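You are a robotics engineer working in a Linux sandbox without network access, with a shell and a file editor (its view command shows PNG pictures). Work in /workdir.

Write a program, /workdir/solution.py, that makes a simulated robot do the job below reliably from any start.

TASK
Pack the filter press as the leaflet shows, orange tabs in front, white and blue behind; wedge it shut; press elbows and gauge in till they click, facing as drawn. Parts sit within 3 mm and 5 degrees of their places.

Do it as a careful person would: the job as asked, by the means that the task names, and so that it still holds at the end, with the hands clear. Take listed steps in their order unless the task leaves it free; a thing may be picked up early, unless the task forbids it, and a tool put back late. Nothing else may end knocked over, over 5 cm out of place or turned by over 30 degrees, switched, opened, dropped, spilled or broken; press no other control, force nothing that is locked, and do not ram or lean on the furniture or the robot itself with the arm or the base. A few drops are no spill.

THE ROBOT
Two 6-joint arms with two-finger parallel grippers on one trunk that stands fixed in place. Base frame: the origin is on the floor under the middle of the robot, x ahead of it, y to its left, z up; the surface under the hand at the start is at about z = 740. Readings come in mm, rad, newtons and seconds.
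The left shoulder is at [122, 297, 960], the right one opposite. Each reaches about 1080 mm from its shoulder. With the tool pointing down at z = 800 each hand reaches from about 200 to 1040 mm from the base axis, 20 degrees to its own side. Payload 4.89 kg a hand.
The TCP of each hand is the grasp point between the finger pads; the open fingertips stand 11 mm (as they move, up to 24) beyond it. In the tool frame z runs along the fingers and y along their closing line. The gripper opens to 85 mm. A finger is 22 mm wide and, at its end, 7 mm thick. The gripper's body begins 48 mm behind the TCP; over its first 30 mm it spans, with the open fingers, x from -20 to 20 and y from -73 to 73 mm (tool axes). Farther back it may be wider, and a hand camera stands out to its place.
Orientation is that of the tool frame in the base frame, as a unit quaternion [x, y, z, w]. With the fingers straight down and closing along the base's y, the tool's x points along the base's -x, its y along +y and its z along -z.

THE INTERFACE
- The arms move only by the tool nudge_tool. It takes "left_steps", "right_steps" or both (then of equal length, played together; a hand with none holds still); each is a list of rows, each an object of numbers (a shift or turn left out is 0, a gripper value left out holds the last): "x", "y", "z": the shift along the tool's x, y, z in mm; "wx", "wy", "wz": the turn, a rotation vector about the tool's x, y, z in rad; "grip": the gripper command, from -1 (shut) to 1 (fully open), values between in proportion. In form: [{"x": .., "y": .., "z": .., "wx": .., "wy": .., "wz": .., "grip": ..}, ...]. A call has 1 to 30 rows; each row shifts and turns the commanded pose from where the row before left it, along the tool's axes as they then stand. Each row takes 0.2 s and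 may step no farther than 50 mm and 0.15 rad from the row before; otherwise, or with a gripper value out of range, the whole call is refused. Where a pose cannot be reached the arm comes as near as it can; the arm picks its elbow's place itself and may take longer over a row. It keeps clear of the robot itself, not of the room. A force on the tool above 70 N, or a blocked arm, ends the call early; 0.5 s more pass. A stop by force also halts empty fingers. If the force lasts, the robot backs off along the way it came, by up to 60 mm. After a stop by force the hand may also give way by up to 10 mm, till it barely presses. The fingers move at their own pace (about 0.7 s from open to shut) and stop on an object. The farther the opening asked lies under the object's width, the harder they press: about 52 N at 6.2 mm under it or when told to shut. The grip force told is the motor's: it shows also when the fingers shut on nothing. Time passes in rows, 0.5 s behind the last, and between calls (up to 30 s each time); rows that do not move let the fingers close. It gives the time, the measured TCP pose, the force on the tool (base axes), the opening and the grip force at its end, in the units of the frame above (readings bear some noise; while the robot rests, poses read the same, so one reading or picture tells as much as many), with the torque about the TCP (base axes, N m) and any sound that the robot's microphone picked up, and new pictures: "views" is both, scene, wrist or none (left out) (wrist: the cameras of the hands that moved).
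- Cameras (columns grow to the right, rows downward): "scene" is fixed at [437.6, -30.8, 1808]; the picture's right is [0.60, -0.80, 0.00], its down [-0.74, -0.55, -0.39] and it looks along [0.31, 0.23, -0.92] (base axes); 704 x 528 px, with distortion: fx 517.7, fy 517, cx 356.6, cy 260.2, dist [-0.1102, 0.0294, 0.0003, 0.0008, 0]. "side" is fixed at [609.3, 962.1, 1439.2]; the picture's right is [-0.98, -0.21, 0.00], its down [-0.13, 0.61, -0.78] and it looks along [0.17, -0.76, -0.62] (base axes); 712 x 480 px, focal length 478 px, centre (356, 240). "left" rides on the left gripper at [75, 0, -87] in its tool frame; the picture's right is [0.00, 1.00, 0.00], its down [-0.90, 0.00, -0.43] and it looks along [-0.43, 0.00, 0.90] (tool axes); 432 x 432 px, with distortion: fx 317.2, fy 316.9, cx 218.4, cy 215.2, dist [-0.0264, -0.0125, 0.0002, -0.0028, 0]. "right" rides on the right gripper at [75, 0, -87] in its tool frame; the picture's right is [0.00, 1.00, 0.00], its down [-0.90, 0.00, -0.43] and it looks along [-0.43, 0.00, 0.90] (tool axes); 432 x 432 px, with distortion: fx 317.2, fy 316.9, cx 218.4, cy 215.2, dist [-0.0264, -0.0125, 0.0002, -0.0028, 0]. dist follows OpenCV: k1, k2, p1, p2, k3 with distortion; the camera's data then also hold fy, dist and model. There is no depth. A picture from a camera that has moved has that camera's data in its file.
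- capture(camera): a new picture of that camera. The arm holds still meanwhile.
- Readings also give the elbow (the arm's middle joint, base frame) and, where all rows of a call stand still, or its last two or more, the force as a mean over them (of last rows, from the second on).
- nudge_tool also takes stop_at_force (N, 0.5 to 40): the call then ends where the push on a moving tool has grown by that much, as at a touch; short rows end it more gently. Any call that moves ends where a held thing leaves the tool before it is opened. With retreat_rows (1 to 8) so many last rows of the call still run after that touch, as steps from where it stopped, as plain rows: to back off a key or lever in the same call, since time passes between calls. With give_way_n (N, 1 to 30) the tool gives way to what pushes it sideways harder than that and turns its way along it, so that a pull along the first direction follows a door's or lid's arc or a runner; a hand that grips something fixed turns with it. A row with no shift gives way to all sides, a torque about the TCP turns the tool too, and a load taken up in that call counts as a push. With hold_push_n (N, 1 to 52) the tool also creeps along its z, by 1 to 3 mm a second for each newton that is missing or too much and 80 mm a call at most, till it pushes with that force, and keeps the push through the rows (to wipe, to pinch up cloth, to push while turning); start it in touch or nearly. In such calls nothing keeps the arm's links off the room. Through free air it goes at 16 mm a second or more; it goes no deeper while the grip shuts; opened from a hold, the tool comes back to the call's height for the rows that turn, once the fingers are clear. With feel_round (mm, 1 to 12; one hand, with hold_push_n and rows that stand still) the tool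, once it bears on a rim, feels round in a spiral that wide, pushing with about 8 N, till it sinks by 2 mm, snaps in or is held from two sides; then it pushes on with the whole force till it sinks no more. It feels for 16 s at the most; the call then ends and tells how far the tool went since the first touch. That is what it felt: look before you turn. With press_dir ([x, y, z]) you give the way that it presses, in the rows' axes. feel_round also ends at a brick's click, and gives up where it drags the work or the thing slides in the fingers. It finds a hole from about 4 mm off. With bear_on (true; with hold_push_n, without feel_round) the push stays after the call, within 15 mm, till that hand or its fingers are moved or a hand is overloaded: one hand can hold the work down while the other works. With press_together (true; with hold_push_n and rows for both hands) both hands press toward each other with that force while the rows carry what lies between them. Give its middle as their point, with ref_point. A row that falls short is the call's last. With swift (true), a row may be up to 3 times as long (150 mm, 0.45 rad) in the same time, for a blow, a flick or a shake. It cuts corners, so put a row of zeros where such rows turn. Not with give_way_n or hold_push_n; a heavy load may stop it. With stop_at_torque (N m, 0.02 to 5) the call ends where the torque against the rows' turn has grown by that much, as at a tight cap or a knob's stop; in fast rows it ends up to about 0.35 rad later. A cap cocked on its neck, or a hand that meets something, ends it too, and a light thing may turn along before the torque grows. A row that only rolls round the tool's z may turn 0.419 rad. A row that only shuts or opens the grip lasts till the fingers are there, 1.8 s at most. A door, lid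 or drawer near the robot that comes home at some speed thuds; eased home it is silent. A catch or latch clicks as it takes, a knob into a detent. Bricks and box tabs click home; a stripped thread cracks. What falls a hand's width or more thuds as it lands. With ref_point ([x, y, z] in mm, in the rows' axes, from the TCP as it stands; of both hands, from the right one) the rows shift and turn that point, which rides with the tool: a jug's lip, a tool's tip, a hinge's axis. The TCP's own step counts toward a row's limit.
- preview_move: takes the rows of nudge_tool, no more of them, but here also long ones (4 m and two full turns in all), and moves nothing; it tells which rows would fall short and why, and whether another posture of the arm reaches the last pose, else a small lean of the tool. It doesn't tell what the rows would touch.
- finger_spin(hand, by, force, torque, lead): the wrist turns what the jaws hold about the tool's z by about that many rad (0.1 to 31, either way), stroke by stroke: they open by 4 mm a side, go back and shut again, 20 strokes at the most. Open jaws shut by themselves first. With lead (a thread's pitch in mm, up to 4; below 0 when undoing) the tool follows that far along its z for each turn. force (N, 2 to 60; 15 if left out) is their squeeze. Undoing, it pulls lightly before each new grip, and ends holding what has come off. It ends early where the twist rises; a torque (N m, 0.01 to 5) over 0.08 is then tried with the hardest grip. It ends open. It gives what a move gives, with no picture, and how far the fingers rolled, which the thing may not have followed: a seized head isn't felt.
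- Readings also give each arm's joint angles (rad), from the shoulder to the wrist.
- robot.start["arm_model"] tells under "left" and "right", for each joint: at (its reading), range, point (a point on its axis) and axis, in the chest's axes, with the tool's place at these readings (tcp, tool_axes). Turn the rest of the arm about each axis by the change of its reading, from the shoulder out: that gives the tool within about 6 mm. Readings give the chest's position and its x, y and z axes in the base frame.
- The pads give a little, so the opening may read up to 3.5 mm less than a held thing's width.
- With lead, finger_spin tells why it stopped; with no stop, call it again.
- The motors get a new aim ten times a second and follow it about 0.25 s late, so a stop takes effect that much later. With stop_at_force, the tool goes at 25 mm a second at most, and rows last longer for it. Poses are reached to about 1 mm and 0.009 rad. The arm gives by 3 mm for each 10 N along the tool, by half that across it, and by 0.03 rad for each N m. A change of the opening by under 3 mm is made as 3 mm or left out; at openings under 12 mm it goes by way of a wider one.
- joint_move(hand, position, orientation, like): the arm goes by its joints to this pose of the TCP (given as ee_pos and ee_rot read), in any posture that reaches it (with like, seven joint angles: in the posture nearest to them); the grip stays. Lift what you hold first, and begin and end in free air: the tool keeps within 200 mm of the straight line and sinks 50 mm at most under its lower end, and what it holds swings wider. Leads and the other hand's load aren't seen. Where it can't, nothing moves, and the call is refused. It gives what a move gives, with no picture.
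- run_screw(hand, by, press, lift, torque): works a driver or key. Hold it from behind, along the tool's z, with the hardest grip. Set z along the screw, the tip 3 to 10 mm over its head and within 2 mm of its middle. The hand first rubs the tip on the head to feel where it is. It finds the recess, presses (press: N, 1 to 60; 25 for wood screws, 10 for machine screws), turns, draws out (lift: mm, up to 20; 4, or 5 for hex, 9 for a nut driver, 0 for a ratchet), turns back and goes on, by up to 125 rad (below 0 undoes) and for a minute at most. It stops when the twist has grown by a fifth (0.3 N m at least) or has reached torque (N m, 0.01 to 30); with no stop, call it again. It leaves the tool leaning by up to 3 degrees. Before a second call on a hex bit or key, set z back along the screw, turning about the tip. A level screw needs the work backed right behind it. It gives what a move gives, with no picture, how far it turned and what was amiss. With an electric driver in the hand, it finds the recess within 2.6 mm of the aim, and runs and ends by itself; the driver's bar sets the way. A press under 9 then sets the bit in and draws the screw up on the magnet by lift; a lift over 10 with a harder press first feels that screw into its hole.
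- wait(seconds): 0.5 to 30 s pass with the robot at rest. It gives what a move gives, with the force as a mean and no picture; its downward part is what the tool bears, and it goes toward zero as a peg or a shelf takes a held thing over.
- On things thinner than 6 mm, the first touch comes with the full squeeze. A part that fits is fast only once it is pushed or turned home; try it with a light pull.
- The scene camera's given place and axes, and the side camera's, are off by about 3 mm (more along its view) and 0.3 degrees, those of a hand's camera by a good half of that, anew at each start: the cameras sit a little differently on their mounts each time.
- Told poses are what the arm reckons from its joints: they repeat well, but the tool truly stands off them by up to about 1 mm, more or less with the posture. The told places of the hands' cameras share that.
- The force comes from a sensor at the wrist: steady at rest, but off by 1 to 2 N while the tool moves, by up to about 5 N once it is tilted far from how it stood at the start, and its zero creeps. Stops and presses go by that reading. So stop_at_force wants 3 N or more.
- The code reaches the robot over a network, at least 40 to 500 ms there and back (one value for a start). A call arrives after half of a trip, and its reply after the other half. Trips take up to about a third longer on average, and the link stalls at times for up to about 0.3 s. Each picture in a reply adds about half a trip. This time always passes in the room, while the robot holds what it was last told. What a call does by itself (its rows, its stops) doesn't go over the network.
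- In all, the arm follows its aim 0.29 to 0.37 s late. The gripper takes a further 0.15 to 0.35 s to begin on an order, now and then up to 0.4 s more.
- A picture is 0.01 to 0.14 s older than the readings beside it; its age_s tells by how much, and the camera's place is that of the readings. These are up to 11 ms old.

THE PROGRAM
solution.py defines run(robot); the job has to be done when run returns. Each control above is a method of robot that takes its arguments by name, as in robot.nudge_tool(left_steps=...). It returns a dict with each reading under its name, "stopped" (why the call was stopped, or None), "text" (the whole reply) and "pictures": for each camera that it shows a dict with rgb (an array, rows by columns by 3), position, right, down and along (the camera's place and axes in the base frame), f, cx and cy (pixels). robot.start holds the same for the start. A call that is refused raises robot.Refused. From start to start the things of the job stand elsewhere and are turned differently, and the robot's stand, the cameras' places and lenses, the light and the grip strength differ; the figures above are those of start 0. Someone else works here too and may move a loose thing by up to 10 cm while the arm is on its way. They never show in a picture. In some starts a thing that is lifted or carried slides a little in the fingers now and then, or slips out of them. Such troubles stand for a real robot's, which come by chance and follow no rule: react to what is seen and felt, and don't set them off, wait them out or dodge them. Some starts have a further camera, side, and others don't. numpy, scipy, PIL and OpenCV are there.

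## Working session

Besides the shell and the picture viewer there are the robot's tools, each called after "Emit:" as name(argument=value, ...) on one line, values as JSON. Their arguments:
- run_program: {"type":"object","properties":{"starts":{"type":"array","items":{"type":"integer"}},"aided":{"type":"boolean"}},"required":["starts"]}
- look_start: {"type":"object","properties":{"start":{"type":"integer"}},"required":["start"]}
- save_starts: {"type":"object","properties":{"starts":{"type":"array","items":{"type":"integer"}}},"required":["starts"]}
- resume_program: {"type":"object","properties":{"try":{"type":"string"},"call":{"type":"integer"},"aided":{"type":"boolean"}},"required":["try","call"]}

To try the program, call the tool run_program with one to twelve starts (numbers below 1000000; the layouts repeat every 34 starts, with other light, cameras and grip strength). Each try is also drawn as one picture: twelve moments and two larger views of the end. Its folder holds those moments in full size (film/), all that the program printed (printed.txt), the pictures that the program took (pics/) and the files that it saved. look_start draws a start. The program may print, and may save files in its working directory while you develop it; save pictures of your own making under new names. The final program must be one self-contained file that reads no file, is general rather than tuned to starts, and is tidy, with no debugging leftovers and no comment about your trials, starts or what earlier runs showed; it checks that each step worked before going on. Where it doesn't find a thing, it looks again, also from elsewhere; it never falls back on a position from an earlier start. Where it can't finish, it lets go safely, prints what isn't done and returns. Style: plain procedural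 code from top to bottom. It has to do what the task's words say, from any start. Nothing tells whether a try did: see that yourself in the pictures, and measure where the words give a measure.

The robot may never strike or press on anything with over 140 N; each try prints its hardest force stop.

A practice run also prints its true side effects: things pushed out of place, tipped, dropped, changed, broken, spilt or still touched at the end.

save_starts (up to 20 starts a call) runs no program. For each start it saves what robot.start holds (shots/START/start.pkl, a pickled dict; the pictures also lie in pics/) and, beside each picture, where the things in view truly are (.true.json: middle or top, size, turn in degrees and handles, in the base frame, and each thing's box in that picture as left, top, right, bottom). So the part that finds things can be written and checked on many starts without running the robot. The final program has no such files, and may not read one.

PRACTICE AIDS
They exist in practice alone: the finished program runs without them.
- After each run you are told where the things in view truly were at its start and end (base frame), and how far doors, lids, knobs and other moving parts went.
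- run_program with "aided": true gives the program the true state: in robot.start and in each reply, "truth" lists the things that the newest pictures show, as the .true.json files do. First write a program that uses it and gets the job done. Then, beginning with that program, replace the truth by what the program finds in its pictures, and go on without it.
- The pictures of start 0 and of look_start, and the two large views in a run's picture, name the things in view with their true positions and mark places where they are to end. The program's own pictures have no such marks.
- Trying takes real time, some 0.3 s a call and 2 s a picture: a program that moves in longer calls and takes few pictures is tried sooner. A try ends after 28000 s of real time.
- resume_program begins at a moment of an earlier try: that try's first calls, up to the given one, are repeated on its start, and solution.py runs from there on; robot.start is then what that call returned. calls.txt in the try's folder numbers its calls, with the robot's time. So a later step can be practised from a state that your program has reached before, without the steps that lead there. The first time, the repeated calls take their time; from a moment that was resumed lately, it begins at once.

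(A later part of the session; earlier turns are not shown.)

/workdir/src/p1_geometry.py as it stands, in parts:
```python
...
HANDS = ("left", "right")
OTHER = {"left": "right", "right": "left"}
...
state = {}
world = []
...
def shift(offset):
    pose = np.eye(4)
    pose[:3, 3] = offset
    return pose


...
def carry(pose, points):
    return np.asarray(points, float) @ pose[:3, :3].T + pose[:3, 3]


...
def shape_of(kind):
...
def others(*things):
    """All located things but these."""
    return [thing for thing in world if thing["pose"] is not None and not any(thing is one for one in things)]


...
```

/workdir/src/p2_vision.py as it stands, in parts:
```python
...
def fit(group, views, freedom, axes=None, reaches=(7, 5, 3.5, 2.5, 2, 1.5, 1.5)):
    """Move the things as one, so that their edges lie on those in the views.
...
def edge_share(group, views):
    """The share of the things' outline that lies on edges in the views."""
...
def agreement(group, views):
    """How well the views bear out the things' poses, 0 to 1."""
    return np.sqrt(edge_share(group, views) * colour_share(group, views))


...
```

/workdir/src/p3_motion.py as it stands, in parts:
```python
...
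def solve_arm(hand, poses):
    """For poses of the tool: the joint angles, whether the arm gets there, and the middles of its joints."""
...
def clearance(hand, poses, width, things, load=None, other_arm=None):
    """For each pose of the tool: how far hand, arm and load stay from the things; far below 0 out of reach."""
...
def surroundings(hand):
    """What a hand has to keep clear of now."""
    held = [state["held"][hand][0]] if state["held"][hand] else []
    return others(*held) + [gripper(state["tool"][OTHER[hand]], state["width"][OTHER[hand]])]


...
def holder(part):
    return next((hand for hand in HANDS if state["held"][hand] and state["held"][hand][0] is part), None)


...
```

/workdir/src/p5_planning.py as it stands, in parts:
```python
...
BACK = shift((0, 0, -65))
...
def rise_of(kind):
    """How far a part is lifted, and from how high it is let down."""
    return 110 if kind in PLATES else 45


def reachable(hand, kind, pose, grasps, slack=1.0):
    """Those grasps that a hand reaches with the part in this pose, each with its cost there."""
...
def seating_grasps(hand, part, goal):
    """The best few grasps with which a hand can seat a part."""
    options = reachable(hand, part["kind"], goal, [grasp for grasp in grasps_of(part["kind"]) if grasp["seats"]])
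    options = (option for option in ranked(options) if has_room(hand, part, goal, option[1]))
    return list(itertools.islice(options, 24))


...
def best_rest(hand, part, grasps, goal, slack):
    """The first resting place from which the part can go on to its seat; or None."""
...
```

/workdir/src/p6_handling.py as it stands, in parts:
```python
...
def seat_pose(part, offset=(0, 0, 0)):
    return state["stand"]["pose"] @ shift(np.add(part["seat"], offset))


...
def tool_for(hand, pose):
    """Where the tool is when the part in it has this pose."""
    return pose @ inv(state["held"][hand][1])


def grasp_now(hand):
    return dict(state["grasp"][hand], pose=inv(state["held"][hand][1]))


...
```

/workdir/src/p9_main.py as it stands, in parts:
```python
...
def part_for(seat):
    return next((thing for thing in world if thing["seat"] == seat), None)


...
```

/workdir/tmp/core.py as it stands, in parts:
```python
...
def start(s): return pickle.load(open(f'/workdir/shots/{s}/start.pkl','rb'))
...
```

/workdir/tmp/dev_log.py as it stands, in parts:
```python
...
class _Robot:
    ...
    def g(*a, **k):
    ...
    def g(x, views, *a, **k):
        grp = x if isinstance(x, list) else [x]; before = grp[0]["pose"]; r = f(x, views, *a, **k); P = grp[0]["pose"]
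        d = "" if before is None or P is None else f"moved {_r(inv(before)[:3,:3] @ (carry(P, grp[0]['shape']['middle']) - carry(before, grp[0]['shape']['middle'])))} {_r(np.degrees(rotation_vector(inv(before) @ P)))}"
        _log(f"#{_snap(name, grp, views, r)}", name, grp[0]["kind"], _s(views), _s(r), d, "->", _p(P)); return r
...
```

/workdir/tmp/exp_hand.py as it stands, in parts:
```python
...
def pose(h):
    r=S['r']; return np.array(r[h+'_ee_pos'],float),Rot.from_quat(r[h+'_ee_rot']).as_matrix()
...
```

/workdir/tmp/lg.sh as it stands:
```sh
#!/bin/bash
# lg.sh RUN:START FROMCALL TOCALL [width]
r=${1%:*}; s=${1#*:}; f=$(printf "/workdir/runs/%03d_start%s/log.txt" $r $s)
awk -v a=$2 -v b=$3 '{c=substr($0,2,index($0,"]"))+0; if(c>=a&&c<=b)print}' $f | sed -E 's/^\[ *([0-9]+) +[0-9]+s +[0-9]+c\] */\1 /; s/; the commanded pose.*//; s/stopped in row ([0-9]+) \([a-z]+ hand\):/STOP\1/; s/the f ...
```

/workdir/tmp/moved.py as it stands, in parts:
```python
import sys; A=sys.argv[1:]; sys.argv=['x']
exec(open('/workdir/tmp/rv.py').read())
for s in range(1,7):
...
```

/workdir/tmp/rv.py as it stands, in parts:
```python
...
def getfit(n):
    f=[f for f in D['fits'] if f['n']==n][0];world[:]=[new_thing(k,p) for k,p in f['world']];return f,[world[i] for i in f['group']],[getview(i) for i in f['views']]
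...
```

```bash
cd /workdir && sed -n '154,182p;603,640p' runs/013_start18/log.txt | cut -c1-260; grep -n -B3 "met something" runs/013_start18/log.txt | grep "saf\|stop_at" | cut -c1-200 | head -8
```

```text
[ 39   111s   12c] install white plate [-78.0,0,0]
[ 39   111s   12c]  pick_to_seat [white plate,white plate,white plate] [790.1, 118.3, 736.0] yaw -160.7 z [-0.0, -0.0, 1.0]
[ 39   111s   13c]   = [left,white plate,grasp(w18 o31 c0.3)]
[ 39   111s   13c]  take left white plate grasp(w18 o31 c0.3)
[ 40   119s   13c]    > left 30  [724.6, -63.7, 936.5] F [-0.2, -0.3, 0.3] w 31.7
[ 41   121s   13c]    > left 4  [718.5, -83.0, 926.1] F [-0.3, 1.3, 0.1] w 31.7
[ 42   121s   13c]   photo left
[ 42   121s   13c]   #76 track stand [v42] 0.76 moved [0.1, -3.7, 0.0] [0.0, 0.0, 0.1] -> [715.1, 96.0, 736.0] yaw -160.7 z [-0.0, -0.0, 1.0]
[ 42   121s   13c]   #77 track plate rack [v42] 0.8 moved [1.3, -1.5, 0.1] [-0.0, -0.0, -0.3] -> [716.9, -193.3, 739.2] yaw 98.5 z [-0.0, 0.0, 1.0]
[ 42   121s   13c]   #78 track white plate [v42] 0.89 moved [-0.5, 0.2, -0.1] [0.2, 0.2, 0.0] -> [699.7, -79.7, 738.2] yaw -81.5 z [-0.0, -0.0, 1.0]
[ 42   121s   13c]   #79 track white plate [v42] 0.8 moved [0.6, -0.2, -0.0] [-0.1, -0.3, -0.0] -> [699.6, -79.5, 738.2] yaw 98.5 z [0.0, -0.0, 1.0]
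[ 42   121s   13c]   close_on left white plate grasp(w18 o31 c0.3)
[ 43   123s   13c]     > left 2  [720.5, -81.1, 911.2] F [-0.6, 0.0, 0.4] w 31.7
[ 44   126s   13c]     > left 10 {'stop_at_force': 7} [720.3, -81.4, 861.1] F [0.0, -0.1, 0.1] w 31.7
[ 45   128s   13c]     > left 1  [720.4, -81.4, 861.1] F [-0.1, -0.1, 0.2] w 17.9
[ 46   133s   13c]    > left 22 {'stop_at_force': 15} [720.0, -81.0, 971.5] F [-0.4, -0.4, -0.5] w 17.9
[ 46   133s   13c]  hang left white plate
[ 47   137s   13c]    > left 13  [786.9, 98.6, 968.3] F [-0.1, -0.4, -0.6] w 17.9
[ 48   137s   13c]   photo left
[ 48   137s   13c]   #80 track stand [v48] 0.66 moved [-0.5, 5.0, -0.0] [0.0, -0.0, 0.3] -> [717.3, 91.5, 736.0] yaw -160.4 z [-0.0, -0.0, 1.0]
[ 48   137s   13c]   #81 track white plate [v48] 0.92 moved [0.3, 0.4, 1.2] [0.5, 0.8, -0.1] -> [786.5, 118.3, 846.6] yaw -161.0 z [-0.02, 0.01, 1.0]
[ 49   139s   13c]    > left 2  [789.7, 95.5, 966.9] F [-0.8, 0.4, 0.0] w 17.9
[ 49   139s   13c]   lower left [786.0, 116.0, 736.5] yaw -160.4 z [-0.0, -0.0, 1.0] 8
[ 50   145s   13c]     > left 22 {'stop_at_force': 8} [789.5, 96.3, 861.2] F [-0.2, 0.5, 0.4] w 17.9 stopped in row 22 (left hand): the force on the tool changed by as much as was asked; the commanded pose now lies on the row's line, as far along as the tool g
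[ 51   147s   13c]     > left 7  [789.6, 95.9, 967.2] F [-0.1, 0.6, -1.1] w 17.9
[ 51   147s   13c]    !! the white plate met something on its way down
[ 51   147s   13c]   !! the white plate met something on its way down
[ 51   147s   13c]  take_stock
[ 51   147s   13c]   look pts 306.94 [stand]
[309  1119s  191c]   !! the white plate met something on its way down
[309  1119s  191c]  take_stock
[309  1119s  191c]   look pts 306.94 [stand]
[310  1124s  191c]     > right 21  [623.2, 15.4, 969.3] F [0.2, -0.4, 3.2] w 85.1
[311  1124s  191c]    photo right
[311  1124s  192c]   look pts 279.61 [frame rack,orange frame,orange frame]
[312  1129s  192c]     > right 14  [681.8, 241.3, 917.3] F [1.2, -0.6, 3.5] w 85.1
[313  1129s  192c]    photo right
[313  1129s  192c]   look pts 292.51 [plate rack,wedge,blue plate]
[314  1138s  193c]     > right 30  [563.2, 29.5, 1062.0] F [0.4, 0.2, 0.5] w 85.1
[315  1141s  193c]     > right 12  [776.8, -175.0, 987.7] F [-0.2, -0.3, -0.4] w 85.1
[316  1141s  193c]    photo right
[316  1141s  194c]   look pts 247.93 [bar]
[317  1158s  202c]     > right 30  [574.5, 284.9, 874.9] F [1.6, -0.5, 2.6] w 85.1
[318  1159s  202c]     > right 2  [574.8, 284.5, 875.0] F [1.4, -0.7, 2.5] w 85.1
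[319  1159s  202c]    photo right
[319  1159s  202c]  hang left white plate
[320  1167s  202c]    > right 30  [497.8, -253.3, 1068.2] F [0.5, 0.3, 0.8] w 85.1
[321  1170s  202c]    > right 14  [277.8, -680.4, 1109.0] F [0.0, -0.2, 0.0] w 85.1
[322  1172s  202c]    > left 3  [788.6, 97.3, 968.3] F [-0.2, 0.2, -0.9] w 17.9
[323  1172s  202c]   photo left
[323  1172s  202c]   #112 track stand [v323] 0.6 moved [-0.5, -0.2, 0.0] [0.0, 0.0, 0.0] -> [716.6, 92.2, 736.6] yaw -160.6 z [-0.0, 0.0, 1.0]
[323  1172s  203c]   #113 track white plate [v323] 0.89 moved [0.0, 0.0, 0.0] [0.0, -0.0, 0.0] -> [785.3, 116.6, 847.2] yaw -160.8 z [-0.0, 0.01, 1.0]
[324  1174s  203c]    > left 2  [788.6, 97.2, 968.3] F [-0.2, 0.2, -1.1] w 17.9
[324  1174s  203c]   lower left [785.5, 116.5, 737.3] yaw -160.6 z [-0.0, 0.0, 1.0] 8
[325  1180s  203c]     > left 22 {'stop_at_force': 8} [788.9, 95.9, 861.1] F [-2.4, 1.2, 5.2] w 17.9
[326  1182s  203c]    > left 5 {'stop_at_force': 6} [793.7, 97.4, 861.2] F [-5.9, 0.0, 6.5] w 17.9
[327  1184s  203c]    > left 1  [793.7, 97.5, 861.1] F [-1.1, -0.6, 0.2] w 30.7
[328  1188s  203c]    > left 14 {'stop_at_force': 15} [796.0, 97.6, 922.5] F [-1.2, 0.2, -0.6] w 30.7
[328  1188s  203c]  check white plate
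[329  1188s  203c]   photo left
[329  1188s  203c]   #114 track stand [v329] 0.79 moved [-0.3, 1.0, -0.0] [-0.0, 0.0, 0.2] -> [717.3, 91.4, 736.6] yaw -160.4 z [-0.0, 0.0, 1.0]
[329  1188s  203c]   #115 track white plate [v329] 0.91 moved [-0.2, -0.0, 0.2] [-0.3, 0.7, -0.0] -> [791.7, 118.3, 736.9] yaw -160.4 z [-0.01, -0.01, 1.0]
[329  1188s  203c]   = True
[329  1188s  203c]     misfit white plate [-0.2, -0.0, 0.2] [-0.3, 0.7, -0.0] False
[329  1188s  203c] install orange frame [-64.0,0,0]
[329  1188s  203c]  pick_to_seat [orange frame,orange frame,orange frame] [777.6, 112.8, 736.7] yaw -160.4 z [-0.0, 0.0, 1.0]
[329  1188s  203c]   = [left,orange frame,grasp(w18 o31 c0.0)]
177-[ 50   145s   13c]     > left 22 {'stop_at_force': 8} [789.5, 96.3, 861.2] F [-0.2, 0.5, 0.4] w 17.9 stopped in row 22 (left hand): the force on the tool changed by as much as was asked; the comma
206-[ 68   211s   25c]     > left 22 {'stop_at_force': 8} [789.6, 95.8, 861.4] F [-0.5, 1.6, 0.6] w 17.9 stopped in row 22 (left hand): the force on the tool changed by as much as was asked; the comma
234-[ 85   276s   38c]     > left 22 {'stop_at_force': 8} [789.7, 96.0, 861.5] F [-1.4, 4.2, 1.1] w 17.9 stopped in row 22 (left hand): the force on the tool changed by as much as was asked; the comma
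262-[102   341s   51c]     > left 22 {'stop_at_force': 8} [788.9, 95.5, 861.3] F [-1.2, 1.6, 1.0] w 17.9 stopped in row 22 (left hand): the force on the tool changed by as much as was asked; the comma
291-[120   411s   64c]     > left 22 {'stop_at_force': 8} [788.3, 95.2, 861.3] F [-2.2, 2.6, 1.1] w 17.9 stopped in row 22 (left hand): the force on the tool changed by as much as was asked; the comma
319-[137   476s   76c]     > left 22 {'stop_at_force': 8} [789.5, 96.0, 861.2] F [-0.4, 0.3, 1.4] w 17.9 stopped in row 22 (left hand): the force on the tool changed by as much as was asked; the comma
347-[154   540s   89c]     > left 22 {'stop_at_force': 8} [788.4, 95.3, 861.6] F [-3.0, 2.6, 1.8] w 17.9 stopped in row 22 (left hand): the force on the tool changed by as much as was asked; the comma
375-[171   605s  101c]     > left 22 {'stop_at_force': 8} [788.6, 95.9, 861.4] F [0.0, 0.8, 1.2] w 17.9 stopped in row 22 (left hand): the force on the tool changed by as much as was asked; the comman
```

```bash
cd /workdir && tmp/lg.sh 13:18 576 602 220; tmp/lg.sh 13:18 603 607 200 | tail -12
```

```text
576 #259 track stand [v576] 0.89 moved [-0.4, 0.3, 0.1] [0.0, -0.0, 0.1]
576 #260 track wedge [v576] 0.94 moved [0.5, 0.1, 0.1] [0.0, -0.6, 0.3]
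576 = True
576 misfit wedge [0.5, 0.1, 0.1] [0.0, -0.6, 0.3] False
576 install red elbow [-137,-26,71]
576 pick_to_seat [red elbow] [836.4, 162.5, 809.2] yaw -160.3 z [-0.0, 0.0, 1.0]
576 = [left,red elbow,grasp(w17 o30 c0.4)]
576 take left red elbow grasp(w17 o30 c0.4)
577 > right 22  [277.2, -679.9, 1105.8] F [0.7, 0.1, 0.8] w 31.4
578 > left 19  [906.0, 488.9, 827.0] F [-0.7, -0.8, 0.6] w 30.1
579 #261 track red elbow [v579] 0.89 moved [-1.1, 0.2, -1.5] [-0.4, -1.6, 0.0]
579 close_on left red elbow grasp(w17 o30 c0.4)
580 > left 2  [904.4, 490.4, 812.7] F [-0.1, -1.0, 0.6] w 30.1
581 > left 11 {saf: 7} [905.3, 489.9, 763.9] F [-0.4, -0.2, 2.9] w 30.1
582 > left 1  [904.9, 489.7, 764.5] F [-2.2, -0.6, 4.8] w 16.6
583 > left 9 {saf: 15} [905.3, 490.2, 808.2] F [-0.3, -0.6, 0.5] w 16.3
584 #262 track red elbow [v584] 0.84 moved [0.1, 2.5, 0.6] [-2.3, 0.2, 0.1]
584 hand_over left red elbow
585 > left 20  [812.9, 11.5, 864.1] F [1.6, -0.5, -2.7] w 16.3
586 > right 23  [826.8, -65.8, 924.3] F [3.6, 1.2, 0.6] w 31.4
588 #263 track red elbow [v587,v588] 0.87 moved [-0.0, 0.4, 0.4] [-0.0, 0.2, 3.2]
588 close_on right red elbow grasp(w16.8 o29.8 c0.0)
589 > right 2  [826.9, -57.7, 916.6] F [3.1, 0.8, 0.9] w 31.4
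590 > right 11 {saf: 7} [814.4, -27.2, 877.8] F [3.8, 0.5, 0.6] w 31.4
591 > right 1  [814.4, -27.1, 877.8] F [3.9, 0.1, 0.9] w 17.3
592 > left 1  [812.8, 11.1, 864.2] F [1.5, 0.3, -1.9] w 30.1
593 > left 13 {saf: 15} [797.9, 52.2, 912.4] F [1.4, -0.7, -3.1] w 30.1
595 #264 track red elbow [v594,v595] 0.83 moved [0.2, 0.1, 0.5] [0.3, -0.7, 0.7]
595 = True
595 press_in right red elbow
596 > left 22  [280.6, 682.2, 1104.5] F [0.0, -0.3, 0.2] w 30.1
597 > right 30  [827.9, 160.3, 867.1] F [0.5, -1.1, 2.7] w 17.3
598 > right 2  [828.0, 160.4, 866.9] F [0.8, -1.5, 2.7] w 17.3
600 > left 20  [819.4, 262.4, 894.0] F [2.2, 0.0, -2.7] w 85.1
601 aligned v601 [-1.0, 0.1, -0.7]
601 #265 track red elbow [v599,v1601] 0.69 moved [-0.9, -0.6, -0.2] [1.9, -0.7, 1.8]
602 > right 2  [826.7, 159.1, 867.1] F [0.9, -1.5, 2.4] w 17.3
602 hand_over right red elbow
602 = False
602 put_down right red elbow
602 !! there is no place to put the red elbow down
603 hand_over right red elbow
603 = False
603 put_down right red elbow
603 !! there is no place to put the red elbow down
603 !! the red elbow does not get to its place
603 put_down right red elbow
603 !! there is no place to put the red elbow down
604 > right 27 {saf: 5} [827.6, 158.6, 849.8] F [0.7, -1.7, 2.9] w 16.6 STOP6 force
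605 > right 1  [826.5, 159.6, 850.1] F [0.8, -1.0, 2.6] w 30.4
606 > right 13 {saf: 15} [794.7, 147.1, 905.5] F [1.1, -0.2, 2.8] w 30.4
607 > right 26  [278.7, -681.5, 1106.5] F [1.6, 0.2, 0.6] w 30.4
607 end {left: np.float64(0.97), right: np.float64(0.97)}
```

```bash
cd /workdir && cat > tmp/ld.py <<'EOF'
# exec(open('/workdir/tmp/ld.py').read()); load('13:2', 276)
import glob,pickle,io,zlib,sys,time
exec(''.join(open(f).read() for f in sorted(glob.glob('/workdir/src/p[0-9]_*.py'))))
np.set_printoptions(precision=2,suppress=True,linewidth=170)
class _Up(pickle.Unpickler):
    def persistent_load(self,k): return shape_of(k)
def load(rs,call,exact=False):
    global D,R
    a=rs.split(':');R=glob.glob(f'/workdir/runs/{int(a[0]):03d}_start{a[1]}')[0];D=pickle.load(open(R+'/dev.pkl','rb'))
    c=max(k for k in D['saves'] if k<=call)
    st,w,seat=_Up(io.BytesIO(zlib.decompress(D['saves'][c]))).load()
    world[:]=w;state.clear();state.update(st,views={});print('loaded',c,seat);return seat
def lean(T): return round(np.degrees(np.arccos(min(1,-T[2,2]))))
def why(hand,part,pose,g):
    tool=pose@g['pose'];print(' lean',lean(tool),'reach',[bool(reachable(hand,part['kind'],pose,[g],s)) for s in(0,1)],'bend',solve_arm(hand,[tool,tool@BACK,shift(Z*rise_of(part['kind']))@tool])[0][:,[2,5]].T)
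    for t in others(part):
        a=clearance(hand,[tool@shift(BACK[:3,3]*s) for s in(0,.25,.6,1)],g['opening'],[t]);b=clearance(hand,[shift(Z*s*rise_of(part['kind']))@tool for s in(0,.3,1)],g['width'],[t])
        if min(a.min(),b.min())<4: print(' ',t['kind'],a,b)
EOF
cat > /tmp/q.py <<'EOF'
exec(open('/workdir/tmp/ld.py').read())
for rs,c in(('13:2',276),('13:18',602)):
    seat=load(rs,c);part=part_for(seat);h=holder(part);g=grasp_now(h)
    print(h,'planned',state['grasp'][h]['pose'][:3],'\nnow',g['pose'][:3]);why(h,part,seat_pose(part),g);print('planned:');why(h,part,seat_pose(part),state['grasp'][h])
seat=load('13:13',235);part=part_for(seat);h=holder(part);g=grasp_now(h);print(g['pose'][:3],state['grasp'][h]['pose'][:3])
print({k:len(seating_grasps(k,part,seat_pose(part))) for k in HANDS})
r=best_rest(h,part,[g],seat_pose(part),.5);print(r[1],lean(r[1]@g['pose']))
goal=tool_for(h,shift(Z*45)@r[1]);print(goal,solve_arm(h,[state['aim'][h],goal])[:2])
load_=carry(state["held"][h][1],part['shape']['hull'])
print(clearance(h,[state['aim'][h],goal],17,surroundings(h),load_,state['tool'][OTHER[h]]))
EOF
python3 /tmp/q.py; tmp/lg.sh 13:13 222 228 200
```

```text
loaded 276 (-137, 26, 71)
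right planned [[ 0.87  0.   -0.5   8.02]
 [ 0.   -1.    0.    0.  ]
 [-0.5  -0.   -0.87 33.89]] 
now [[ 0.85 -0.   -0.53  8.59]
 [-0.02 -1.   -0.02  0.64]
 [-0.53  0.02 -0.85 31.94]]
 lean 32 reach [True, True] bend [[ 0.7   0.76  0.67]
 [-1.14 -1.19 -1.14]]
  stand [-0.39  5.57  7.01 20.  ] [ 0.33 12.05 20.  ]
  blue plate [ 0.87 14.14 20.   20.  ] [ 0.87 13.69 20.  ]
  white plate [ 1.5  14.24 20.   20.  ] [ 1.5  13.93 20.  ]
planned:
 lean 30 reach [True, True] bend [[ 0.7   0.76  0.66]
 [-1.15 -1.18 -1.15]]
  stand [ 1.84  7.29  8.78 20.  ] [ 1.69 13.42 20.  ]
loaded 602 (-137, -26, 71)
right planned [[ 0.87  0.   -0.5   8.02]
 [ 0.   -1.    0.    0.  ]
 [-0.5  -0.   -0.87 33.89]] 
now [[ 0.85 -0.04 -0.53  9.29]
 [-0.05 -1.   -0.01  0.26]
 [-0.52  0.03 -0.85 33.  ]]
 lean 32 reach [True, True] bend [[0.85 1.   0.83]
 [0.21 0.21 0.21]]
  stand [-0.58  5.14  6.52 20.  ] [ 0.35 11.62 20.  ]
  orange frame [ 1.91 15.75 20.   20.  ] [ 1.91 15.41 20.  ]
planned:
 lean 30 reach [True, True] bend [[0.8  0.95 0.78]
 [0.16 0.17 0.16]]
  stand [ 1.84  7.29  8.78 20.  ] [ 1.69 13.41 20.  ]
loaded 235 (-137, -26, 71)
[[-0.08 -0.99 -0.14  2.72]
 [-0.51  0.16 -0.84 17.66]
 [ 0.86  0.   -0.52  5.27]] [[-0.07 -0.99 -0.13  2.69]
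 [-0.49  0.15 -0.86 17.98]
 [ 0.87  0.   -0.5   6.57]]
{'left': 24, 'right': 24}
[[ -0.49   0.07  -0.87 662.55]
 [ -0.86   0.13   0.5  -93.68]
 [  0.15   0.99   0.   747.73]
 [  0.     0.     0.     1.  ]] 31
[[ -0.74   0.5    0.45 657.95]
 [  0.43   0.87  -0.25 -91.11]
 [ -0.52   0.01  -0.86 810.6 ]
 [  0.     0.     0.     1.  ]] (array([[-0.1 ,  0.95,  1.  ,  1.49,  1.31, -2.67],
       [ 0.54,  0.79,  1.61,  2.95,  1.59,  0.01]]), array([ True,  True]))
[ 8.17 20.  ]
222 > right 2  [671.1, 111.0, 972.4] F [-1.1, -0.2, -1.3] w 17.9
222 lower right [673.5, 106.7, 737.7] yaw 127.4 z [0.0, 0.0, 1.0] 25
223 > right 23 {saf: 25} [671.0, 111.0, 862.6] F [-1.8, -0.6, 4.2] w 17.9
224 > right 1  [671.2, 111.2, 860.1] F [-0.7, 0.4, 0.4] w 31.2
225 > right 14 {saf: 15} [670.4, 112.1, 924.9] F [-0.5, 0.0, 0.2] w 31.2
225 check wedge
226 #169 track stand [v226] 0.87 moved [-0.1, -0.6, 0.2] [0.0, 0.0, -0.1]
226 #170 track wedge [v226] 0.91 moved [0.4, -0.2, 0.0] [-0.1, -0.1, 0.5]
226 = True
226 misfit wedge [0.4, -0.2, 0.0] [-0.1, -0.1, 0.5] False
226 install red elbow [-137,-26,71]
226 pick_to_seat [red elbow] [837.4, -64.6, 810.9] yaw 127.2 z [0.0, 0.0, 1.0]
226 pick_to_rest [red elbow] [837.4, -64.6, 810.9] yaw 127.2 z [0.0, 0.0, 1.0]
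226 pick_to_seat [red elbow] [837.4, -64.6, 810.9] yaw 127.2 z [0.0, 0.0, 1.0]
226 = [left,red elbow,grasp(w17 o30 c0.4)]
226 = [left,red elbow,grasp(w17 o30 c0.4)]
226 take left red elbow grasp(w17 o30 c0.4)
227 > right 24  [282.0, -681.9, 1107.0] F [-0.2, 0.4, 0.2] w 31.2
228 > left 30  [799.3, 313.6, 822.4] F [1.4, 0.0, 0.7] w 31.2
```

```bash
cd /workdir && sed -n '1,60p' runs/013_start18/log.txt | grep -v "photo\|look pts" | cut -c1-200 | grep -n "stand\|inspect" | head -20; for s in 13 15 27 30 32 2 3; do grep "agreement stand" runs/013_start$s/log.txt | cut -c1-120; done; cat tmp/rv.py
```

```text
1:[  0     0s    1c] find [stand,leaflet,full frame rack]
4:[  3     9s    2c]  #1 seek stand [v3] 0.84  -> [711.0, 96.6, 740.0] yaw -160.7 z [0.0, -0.0, 1.0]
14:[  3     9s    5c]  inspect stand
18:[  8    30s    5c]   #11 agreement stand [v5,v8] 0.66 [716.4, 92.6, 736.0] yaw -160.7 z [-0.0, -0.0, 1.0]
20:[  8    30s    5c]  inspect leaflet
22:[  8    30s    5c]  inspect full frame rack
50:[ 12    39s    7c]  inspect full plate rack
[  8    31s    5c]   #11 agreement stand [v5,v8] 0.73 [732.8, 29.4, 739.3] yaw 127.5 z [0.0, 0.0, 1.0]
[  8    26s    5c]   #9 agreement stand [v5,v8] 0.72 [853.8, -18.6, 740.1] yaw -82.6 z [0.0, -0.0, 1.0]
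[  8    31s    5c]   #9 agreement stand [v5,v8] 0.75 [791.8, 64.3, 739.1] yaw 177.6 z [-0.0, 0.0, 1.0]
[  7    26s    5c]   #9 agreement stand [v5,v7] 0.8 [828.0, 75.8, 740.0] yaw -93.1 z [0.0, 0.0, 1.0]
[  7    27s    6c]   #11 agreement stand [v5,v7] 0.77 [778.9, 30.1, 739.3] yaw -96.3 z [0.0, -0.0, 1.0]
[  7    22s    5c]   #9 agreement stand [v5,v7] 0.74 [762.4, 50.3, 739.4] yaw -87.1 z [-0.0, -0.0, 1.0]
[  7    23s    6c]   #11 agreement stand [v5,v7] 0.65 [487.5, -20.8, 738.9] yaw -90.4 z [0.0, 0.0, 1.0]
# rv.py RUN n1 n2 ... : overlays of logged fits ; vN shows a plain view
exec(open('/workdir/tmp/core.py').read())
def load(run):
    global RUN,D
    a=str(run).split(':');RUN=glob.glob(f'/workdir/runs/{int(a[0]):03d}_start{a[1] if len(a)>1 else "*"}')[0];D=pickle.load(open(RUN+'/dev.pkl','rb'));return D
def getview(i):
    m=D['views'][i];K=[k for k in D['views'] if k<1000];f=sorted(glob.glob(RUN+'/pics/*.png'),key=lambda f:int(os.path.basename(f).split('_')[0]))[-len(K):][K.index(i%1000)];rgb=cv2.imread(f)[...,::-1]
    v=make_view(dict(rgb=rgb,along=Z,down=Y,position=X,f=1,cx=0,cy=0),m['gain'],[gripper(m['tools'][h],m['widths'][h]) for h in HANDS]);v.update(m,rgb=rgb,id=i);return v
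def getfit(n):
    f=[f for f in D['fits'] if f['n']==n][0];world[:]=[new_thing(k,p) for k,p in f['world']];return f,[world[i] for i in f['group']],[getview(i) for i in f['views']]
if __name__=='__main__' and sys.argv[0].endswith('rv.py'):
    load(sys.argv[1]);ims=[]
    for a in sys.argv[2:]:
        if a[0]=='v':
            v=getview(int(a[1:]));im=np.ascontiguousarray(v['rgb'][...,::-1]);im=np.ascontiguousarray(im[::-1,::-1]) if len(im)==432 else im;ims.append(cv2.putText(im,a,(4,14),0,.5,(0,255,255),1));continue
        f,g,vs=getfit(int(a.rstrip('w')));small=g[0]['kind'] in('gauge','red elbow','blue elbow') and a[-1]!='w'
        for v in vs: ims.append(overlay(v,v['rgb'],g,2 if small else 1,216 if small else None,f"#{a} v{v['id']} {f['tag']} {f['score'] and round(f['score'],2)}"))
    montage(ims,min(len(ims),4 if len(ims)!=6 else 3))
```

```bash
cd /workdir && sed -n '14,19p' runs/013_start18/log.txt | cut -c1-200; python3 - <<'EOF'
exec(open('/workdir/tmp/rv.py').read().split("if __name__")[0])
for rs,n in(('13:18',11),('13:3',11),('13:13',11),('13:27',9),('13:15',9),('13:2',9)):
    load(rs);f,g,vs=getfit(n);P=g[0]['pose'];state['table']=740
    for dz in(0,3,6,-3):
        g[0]['pose']=shift(Z*dz)@P;fit(g,vs,(10,10,4,.1,.1,5));print(rs,dz,g[0]['pose'][:3,3].round(1),round(agreement(g,vs),3),round(edge_share(g,vs),3), [round(edge_share(g,[v]),2) for v in vs])
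    print([ (v['camera'],v['pose'][:3,3].round().tolist()) for v in vs])
EOF
python3 tmp/rv.py 13:18 11
```

```text
[  3     9s    5c]  #10 seek gauge [v3] 0.51  -> [1003.8, 758.2, 748.6] yaw -136.2 z [-0.69, 0.72, 0.0]
[  3     9s    5c]  inspect stand
[  3     9s    5c]   look pts 306.94 [stand]
[  4    19s    5c]     > left 25  [709.0, 95.6, 1009.4] F [-0.4, 0.8, 0.9] w 85.1
[  5    19s    5c]    photo left
[  5    19s    5c]   look pts 306.94 [stand] [v5]
13:18 0 [716.5  92.6 735.8] 0.667 0.663 [np.float64(0.67), np.float64(0.66)]
13:18 3 [716.5  92.6 735.9] 0.667 0.661 [np.float64(0.65), np.float64(0.67)]
13:18 6 [716.4  92.5 736.1] 0.665 0.658 [np.float64(0.63), np.float64(0.68)]
13:18 -3 [716.5  92.6 735.6] 0.669 0.666 [np.float64(0.66), np.float64(0.67)]
[('left', [748.0, 162.0, 1099.0]), ('right', [644.0, -36.0, 1067.0])]
13:3 0 [487.4 -20.7 738.8] 0.65 0.707 [np.float64(0.74), np.float64(0.68)]
13:3 3 [487.4 -20.8 739. ] 0.647 0.7 [np.float64(0.73), np.float64(0.67)]
13:3 6 [487.5 -20.8 739.3] 0.643 0.692 [np.float64(0.73), np.float64(0.66)]
13:3 -3 [487.3 -20.7 738.5] 0.653 0.716 [np.float64(0.74), np.float64(0.69)]
[('left', [442.0, 41.0, 1098.0]), ('left', [625.0, -86.0, 1067.0])]
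13:13 0 [732.8  29.4 739.3] 0.735 0.775 [np.float64(0.71), np.float64(0.83)]
13:13 3 [732.8  29.4 739.4] 0.734 0.772 [np.float64(0.71), np.float64(0.83)]
13:13 6 [732.8  29.4 739.5] 0.736 0.776 [np.float64(0.71), np.float64(0.84)]
13:13 -3 [732.8  29.4 739.2] 0.734 0.774 [np.float64(0.71), np.float64(0.83)]
[('left', [716.0, 116.0, 1095.0]), ('right', [621.0, -85.0, 1062.0])]
13:27 0 [791.8  64.3 739.1] 0.748 0.77 [np.float64(0.79), np.float64(0.75)]
13:27 3 [791.8  64.3 739.3] 0.746 0.764 [np.float64(0.79), np.float64(0.74)]
13:27 6 [791.8  64.2 739.5] 0.74 0.754 [np.float64(0.78), np.float64(0.73)]
13:27 -3 [791.8  64.3 738.7] 0.752 0.777 [np.float64(0.8), np.float64(0.76)]
[('left', [860.0, 104.0, 1098.0]), ('right', [681.0, -50.0, 1062.0])]
13:15 0 [853.8 -18.6 740.1] 0.719 0.723 [np.float64(0.76), np.float64(0.69)]
13:15 3 [853.8 -18.7 740.1] 0.718 0.721 [np.float64(0.75), np.float64(0.69)]
13:15 6 [853.8 -18.7 740.2] 0.719 0.722 [np.float64(0.75), np.float64(0.7)]
13:15 -3 [853.8 -18.6 740. ] 0.718 0.72 [np.float64(0.76), np.float64(0.69)]
[('right', [807.0, 2.0, 1103.0]), ('right', [702.0, -166.0, 1023.0])]
13:2 0 [762.4  50.2 739.3] 0.744 0.757 [np.float64(0.71), np.float64(0.8)]
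13:2 3 [762.4  50.3 739.4] 0.741 0.753 [np.float64(0.7), np.float64(0.8)]
13:2 6 [762.3  50.3 739.5] 0.742 0.754 [np.float64(0.7), np.float64(0.8)]
13:2 -3 [762.4  50.2 739.3] 0.741 0.753 [np.float64(0.71), np.float64(0.79)]
[('left', [710.0, 29.0, 1102.0]), ('left', [556.0, 162.0, 997.0])]
```

View /workdir/tmp/a.png

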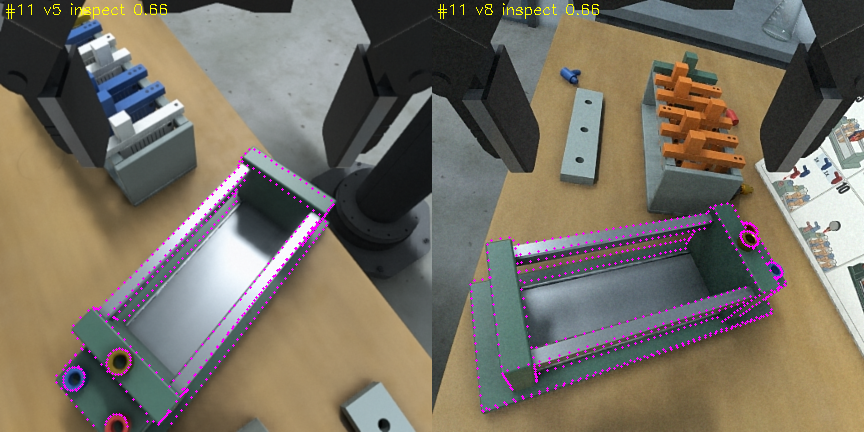

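```bash
cd /workdir && python3 - <<'EOF'
exec(open('/workdir/tmp/rv.py').read().split("if __name__")[0])
for rs in ['13:18','13:3','13:13','13:27','13:15','13:2','13:30','13:32','12:5','12:6']:
    load(rs);n=[f['n'] for f in D['fits'] if f['tag']=='inspect'][0];f,g,vs=getfit(n);P=g[0]['pose'];state['table']=740;out=[]
    for sl in(.4,1.2,3):
        for v in vs: v['slack']=sl
        g[0]['pose']=shift(Z*(740-P[2,3]))@P;fit(g,vs,(10,10,4,.1,.1,5));out.append(round(g[0]['pose'][2,3],1))
    for v in vs:
        g[0]['pose']=shift(Z*(740-P[2,3]))@P;fit(g,[v],(10,10,4,.1,.1,5));out.append(round(g[0]['pose'][2,3],1))
    last=[f for f in D['fits'] if f['world'][0][1] is not None][-1]['world'][0][1][2,3]
    print(rs,*out,'last',round(last,1))
import json
print({json.load(open(f))[0]['centre'][2] if isinstance(json.load(open(f)),list) else None for f in glob.glob('/workdir/shots/*/pics/*scene.true.json')})
print(sorted({round(pickle.load(open(f,'rb'))['chest position'][2]) for f in glob.glob('/workdir/shots/*/start.pkl')}), sorted(os.listdir('/workdir/shots'),key=int)[-5:])
EOF
```

```text
13:18 736.0 738.5 738.8 739.2 738.0 last 738.0
13:3 738.9 738.7 738.4 739.5 738.4 last 739.4
13:13 739.3 739.2 739.2 739.2 739.7 last 739.9
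13:27 739.2 738.9 739.0 739.6 738.7 last 739.6
13:15 740.1 739.9 739.9 739.9 740.0 last 739.6
13:2 739.4 740.0 740.1 740.1 739.6 last 739.8
13:30 740.0 739.9 739.8 740.4 738.8 last 740.6
13:32 739.4 739.2 739.0 739.8 738.6 last 739.8
12:5 737.7 739.0 738.8 739.3 738.0 last 737.9
12:6 738.8 739.2 739.3 739.6 738.4 last 739.0
{None}
[960] ['29', '30', '31', '32', '33']
```

```bash
cd /workdir && grep -n "70 N\|above\|overload" runs/013_start27/log.txt | cut -c1-330; c=$(grep "70 N\|above\|overload" runs/013_start27/log.txt | head -1 | cut -c2-4); tmp/lg.sh 13:27 $((c-6)) $((c+8)) 200; echo; grep -n "!!" runs/013_start30/log.txt runs/013_start3/log.txt | cut -c1-140
```

```text
604:[254   646s   25c]    > left 14 {'stop_at_force': 15} [925.4, 85.1, 825.5] F [-1.9, 1.1, 2.0] w 30.5 stops so far: 1, the hardest at 70 N stopped in row 3 (left hand): the force on the tool passed its limit at 70 N (the readings are from after the stop); the commanded pose is now the measured one
608:[256   650s   25c]     > left 18  [908.6, 120.5, 923.5] F [-0.6, 0.5, -1.2] w 85.3 stops so far: 1, the hardest at 70 N
618:[258   655s   27c]    > left 13  [751.7, 509.5, 830.6] F [0.0, -0.3, 0.0] w 30.5 stops so far: 1, the hardest at 70 N
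623:[260   656s   27c]     > left 2  [752.0, 509.7, 815.8] F [0.0, 0.1, -0.4] w 30.5 stops so far: 1, the hardest at 70 N
624:[261   659s   27c]     > left 10 {'stop_at_force': 7} [752.1, 509.8, 765.4] F [-0.2, -0.4, 0.4] w 30.5 stops so far: 1, the hardest at 70 N
625:[262   660s   27c]     > left 1  [752.1, 509.8, 765.3] F [-0.3, -0.2, 0.8] w 16.7 stops so far: 1, the hardest at 70 N
626:[263   663s   27c]    > left 9 {'stop_at_force': 15} [751.7, 509.8, 809.9] F [0.2, 0.4, -0.7] w 16.7 stops so far: 1, the hardest at 70 N
630:[265   666s   27c]    > left 10  [795.0, 200.6, 909.6] F [-0.8, 0.5, -0.5] w 16.7 stops so far: 1, the hardest at 70 N
631:[266   673s   27c]    > right 30  [626.9, -90.4, 1009.3] F [1.3, 1.9, 0.5] w 29.7 stops so far: 1, the hardest at 70 N
632:[267   676s   27c]    > right 13  [755.6, 129.7, 973.0] F [1.5, 2.4, 0.8] w 29.7 stops so far: 1, the hardest at 70 N
637:[270   678s   27c]     > right 2  [758.7, 138.5, 961.7] F [1.3, 2.8, 1.3] w 29.7 stops so far: 1, the hardest at 70 N
638:[271   680s   27c]     > right 10 {'stop_at_force': 7} [769.8, 170.0, 924.2] F [1.5, 3.1, 1.3] w 29.7 stops so far: 1, the hardest at 70 N
639:[272   682s   27c]     > right 1  [769.7, 170.1, 924.1] F [0.0, 3.3, 0.9] w 17.3 stops so far: 1, the hardest at 70 N
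640:[273   683s   27c]    > left 1  [795.2, 200.6, 909.7] F [-0.7, -0.1, -0.5] w 30.0 stops so far: 1, the hardest at 70 N
641:[274   687s   27c]    > left 14 {'stop_at_force': 15} [809.4, 241.3, 958.0] F [-1.1, 0.5, -1.3] w 30.0 stops so far: 1, the hardest at 70 N
647:[277   692s   28c]    > left 19  [278.1, 681.5, 1107.0] F [-0.1, -0.3, 0.2] w 30.0 stops so far: 1, the hardest at 70 N
648:[278   698s   28c]    > right 27  [921.4, 33.2, 870.3] F [1.8, 1.1, 0.0] w 17.3 stops so far: 1, the hardest at 70 N
651:[280   706s   29c]     > left 30  [676.4, 267.9, 1087.7] F [-1.5, 0.2, -1.4] w 84.8 stops so far: 1, the hardest at 70 N
652:[281   710s   29c]     > left 17  [910.8, 112.4, 923.6] F [-1.3, -0.1, -0.5] w 85.3 stops so far: 1, the hardest at 70 N
656:[283   712s   30c]    > right 2  [920.4, 32.7, 870.3] F [1.4, 1.1, -0.4] w 17.3 stops so far: 1, the hardest at 70 N
657:[284   715s   30c]    > right 13 {'stop_at_force': 6} [920.0, 32.7, 853.2] F [0.6, 1.4, 0.3] w 16.7 stops so far: 1, the hardest at 70 N stopped in row 13 (right hand): the force on the tool changed by as much as was asked; the commanded pose now lies on the row's line, as far along as the tool got
658:[285   717s   30c]    > right 5 {'hold_push_n': 10} [920.0, 32.5, 847.7] F [0.8, 0.6, 4.8] w 16.7 stops so far: 1, the hardest at 70 N
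659:[286   720s   30c]    > right 12 {'hold_push_n': 52} [920.7, 32.8, 836.3] F [-3.8, -3.0, 49.4] w 17.3 heard: snap stops so far: 1, the hardest at 70 N
660:[287   722s   30c]    > right 1  [920.7, 33.0, 836.3] F [1.2, 0.6, -0.1] w 30.5 stops so far: 1, the hardest at 70 N
661:[288   723s   30c]    > right 13 {'stop_at_force': 15} [921.1, 31.9, 832.1] F [1.5, 0.6, -1.4] w 30.5 stops so far: 1, the hardest at 70 N stopped in row 2 (right hand): the force on the tool changed by as much as was asked; the commanded pose now lies on the row's line, as far along as the tool got
665:[290   728s   30c]     > right 19  [900.8, -4.0, 915.1] F [0.5, 1.3, -0.3] w 85.3 stops so far: 1, the hardest at 70 N
676:[292   735s   31c]    > right 25  [277.3, -679.7, 1109.2] F [-0.5, 1.6, -0.2] w 85.3 stops so far: 1, the hardest at 70 N
677:[293   740s   31c]    > left 20  [682.5, 629.6, 830.7] F [0.5, 0.0, -0.5] w 30.5 stops so far: 1, the hardest at 70 N
681:[295   741s   31c]     > left 2  [683.6, 628.6, 816.4] F [-0.2, -0.5, 0.0] w 30.5 stops so far: 1, the hardest at 70 N
682:[296   744s   31c]     > left 11 {'stop_at_force': 7} [683.8, 629.7, 766.0] F [0.1, -0.3, 0.3] w 30.5 stops so far: 1, the hardest at 70 N
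683:[297   745s   31c]     > left 1  [683.8, 629.6, 766.2] F [-0.2, -1.1, 0.8] w 16.7 stops so far: 1, the hardest at 70 N
684:[298   748s   31c]    > left 9 {'stop_at_force': 15} [683.2, 629.2, 811.5] F [0.1, -0.6, -0.8] w 16.7 stops so far: 1, the hardest at 70 N
688:[300   752s   32c]    > left 17  [785.7, 216.7, 899.1] F [-1.2, -0.2, -1.4] w 16.7 stops so far: 1, the hardest at 70 N
689:[301   759s   32c]    > right 30  [628.6, -104.6, 1007.1] F [1.6, 2.5, 0.6] w 29.2 stops so far: 1, the hardest at 70 N
690:[302   763s   32c]    > right 14  [768.7, 125.5, 966.1] F [0.8, 3.7, 1.1] w 29.2 stops so far: 1, the hardest at 70 N
695:[305   764s   32c]     > right 2  [770.2, 137.9, 956.5] F [1.0, 2.8, 2.0] w 29.2 stops so far: 1, the hardest at 70 N
696:[306   767s   32c]     > right 11 {'stop_at_force': 7} [769.2, 172.4, 921.4] F [1.1, 3.6, 1.2] w 29.2 stops so far: 1, the hardest at 70 N
697:[307   769s   32c]     > right 1  [769.3, 172.1, 921.3] F [0.9, 2.1, 1.7] w 15.9 stops so far: 1, the hardest at 70 N
698:[308   770s   32c]    > left 1  [785.7, 217.1, 899.3] F [-1.5, -0.1, -1.2] w 30.0 stops so far: 1, the hardest at 70 N
699:[309   773s   32c]    > left 14 {'stop_at_force': 15} [785.6, 262.4, 945.1] F [-1.0, -0.5, -1.0] w 30.0 stops so far: 1, the hardest at 70 N
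705:[312   778s   33c]    > left 19  [277.8, 679.6, 1109.6] F [0.0, -0.4, -0.4] w 30.0 stops so far: 1, the hardest at 70 N
706:[313   784s   33c]    > right 27  [880.9, 61.0, 922.4] F [1.4, 1.2, -0.5] w 15.9 stops so far: 1, the hardest at 70 N
710:[315   790s   33c]     > left 22  [868.3, 155.3, 992.8] F [-2.1, 0.3, -1.0] w 85.3 stops so far: 1, the hardest at 70 N
714:[317   791s   33c]    > right 2  [881.0, 61.6, 923.4] F [1.5, 0.9, -1.2] w 15.9 stops so far: 1, the hardest at 70 N
715:[318   794s   33c]    > right 13 {'stop_at_force': 6} [881.4, 61.4, 906.1] F [1.1, 0.3, -0.5] w 15.9 stops so far: 1, the hardest at 70 N stopped in row 13 (right hand): the force on the tool changed by as much as was asked; the commanded pose now lies on the row's line, as far along as the tool got
716:[319   796s   33c]    > right 5 {'hold_push_n': 10} [881.0, 61.3, 905.7] F [-2.9, -1.9, 9.8] w 15.9 stops so far: 1, the hardest at 70 N
717:[320   799s   33c]    > right 12 {'hold_push_n': 52, 'feel_round': 4} [879.9, 61.3, 898.2] F [-2.1, -1.8, 2.7] w 15.9 the right tool went since the first touch: [-1.1, 0.0, -7.3] heard: snap stops so far: 1, the hardest at 70 N stopped in row 12 (right hand): it sank and bears again, or is held from two sides; the commanded 
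718:[321   801s   33c]    > right 1  [879.9, 61.2, 898.2] F [1.2, 0.6, -0.1] w 29.7 stops so far: 1, the hardest at 70 N
719:[322   804s   33c]    > right 13 {'stop_at_force': 15} [847.2, 63.2, 952.4] F [1.9, 1.0, -1.0] w 29.7 stops so far: 1, the hardest at 70 N
792:[325   813s   36c]     > right 25  [279.7, -681.8, 1109.4] F [-0.9, 0.4, -0.3] w 29.7 stops so far: 1, the hardest at 70 N
793:[326   816s   36c]     > left 13  [688.5, 93.5, 997.9] F [-0.4, 0.9, -0.8] w 85.3 stops so far: 1, the hardest at 70 N
820:[328   819s   36c]     > left 8  [885.6, 97.3, 920.1] F [-1.3, -0.5, -1.1] w 85.3 stops so far: 1, the hardest at 70 N
823:[330   826s   36c]     > left 30  [896.4, 119.6, 922.2] F [-0.9, 0.2, -0.8] w 85.3 stops so far: 1, the hardest at 70 N
824:[331   827s   36c]     > left 1  [896.5, 119.6, 922.2] F [-1.1, 0.3, -0.8] w 85.3 stops so far: 1, the hardest at 70 N
833:[333   832s   37c]     > left 18  [862.9, 70.7, 898.7] F [-0.7, 0.6, -1.4] w 85.3 stops so far: 1, the hardest at 70 N
836:[335   837s   37c]     > left 23  [281.6, 682.2, 1113.1] F [0.5, -0.4, 0.2] w 85.3 stops so far: 1, the hardest at 70 N
837:[336   845s   37c]     > right 30  [856.8, 4.1, 923.9] F [1.7, 1.0, -0.2] w 85.3 stops so far: 1, the hardest at 70 N
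838:[337   847s   37c]     > right 3  [877.4, 26.9, 914.2] F [1.4, 1.3, -0.1] w 85.3 stops so far: 1, the hardest at 70 N
847:[339   853s   37c]     > right 25  [277.3, -679.3, 1106.3] F [-0.5, 0.7, -0.2] w 85.3 stops so far: 1, the hardest at 70 N
848:[340   860s   37c]     > left 30  [665.1, 262.0, 1031.0] F [-0.4, 0.0, -0.4] w 85.3 stops so far: 1, the hardest at 70 N
849:[341   864s   37c]     > left 15  [834.7, 77.9, 994.3] F [-0.4, 0.2, -0.5] w 85.3 stops so far: 1, the hardest at 70 N
857:[343   869s   38c]  > left 22  [278.7, 680.2, 1109.2] F [0.2, 0.2, -0.1] w 85.3 stops so far: 1, the hardest at 70 N
248 > right 25  [280.1, -681.3, 1107.2] F [-0.4, 0.8, 0.1] w 85.3
249 > left 2  [924.4, 86.2, 872.4] F [-0.3, 0.5, -0.8] w 16.7
250 > left 13 {saf: 6} [924.4, 85.8, 850.0] F [0.4, -0.4, 1.9] w 16.7
251 > left 5 {hold_push_n: 10} [924.5, 85.7, 849.9] F [-1.0, 0.6, 9.5] w 16.7
252 > left 12 {hold_push_n: 52} [925.9, 85.1, 835.0] F [-6.8, 0.7, 51.2] w 16.7 heard: snap
253 > left 1  [925.8, 85.0, 835.0] F [-0.4, -0.2, -0.5] w 30.5
254 > left 14 {saf: 15} [925.4, 85.1, 825.5] F [-1.9, 1.1, 2.0] w 30.5 stops so far: 1, the hardest at 70 N STOP3 the force on the tool passed its limit at 70 N (the readings are from after the stop)
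254 check red elbow
256 > left 18  [908.6, 120.5, 923.5] F [-0.6, 0.5, -1.2] w 85.3 stops so far: 1, the hardest at 70 N
257 aligned v257 [0.0, 0.8, 0.0]
257 #180 track red elbow [v255,v1257] 0.7 moved [0.3, 0.6, 1.7] [-0.1, 0.1, -0.1]
257 = True
257 misfit red elbow [0.3, 0.6, 1.7] [-0.1, 0.1, -0.1] True
257 install blue elbow [-137,26,71]
257 pick_to_seat [blue elbow] [928.8, 33.6, 810.6] yaw 177.9 z [-0.0, 0.0, 1.0]
257 = [left,blue elbow,grasp(w17 o30 c0.4)]
257 take left blue elbow grasp(w17 o30 c0.4)
258 > left 13  [751.7, 509.5, 830.6] F [0.0, -0.3, 0.0] w 30.5 stops so far: 1, the hardest at 70 N
259 #182 track blue elbow [v259] 0.87 moved [0.1, 0.0, 0.0] [-0.2, 0.1, -0.1]
259 close_on left blue elbow grasp(w17 o30 c0.4)
260 > left 2  [752.0, 509.7, 815.8] F [0.0, 0.1, -0.4] w 30.5 stops so far: 1, the hardest at 70 N
261 > left 10 {saf: 7} [752.1, 509.8, 765.4] F [-0.2, -0.4, 0.4] w 30.5 stops so far: 1, the hardest at 70 N
262 > left 1  [752.1, 509.8, 765.3] F [-0.3, -0.2, 0.8] w 16.7 stops so far: 1, the hardest at 70 N

runs/013_start30/log.txt:731:[313   892s   42c]    !! the right hand missed the gauge
runs/013_start30/log.txt:732:[313   892s   42c]   !! the right hand missed the gauge
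runs/013_start30/log.txt:739:[315   894s   42c]   !! the gauge is not where it was
runs/013_start3/log.txt:291:[104   255s   15c]    !! the white plate met something on its way down
runs/013_start3/log.txt:292:[104   255s   15c]   !! the white plate met something on its way down
```

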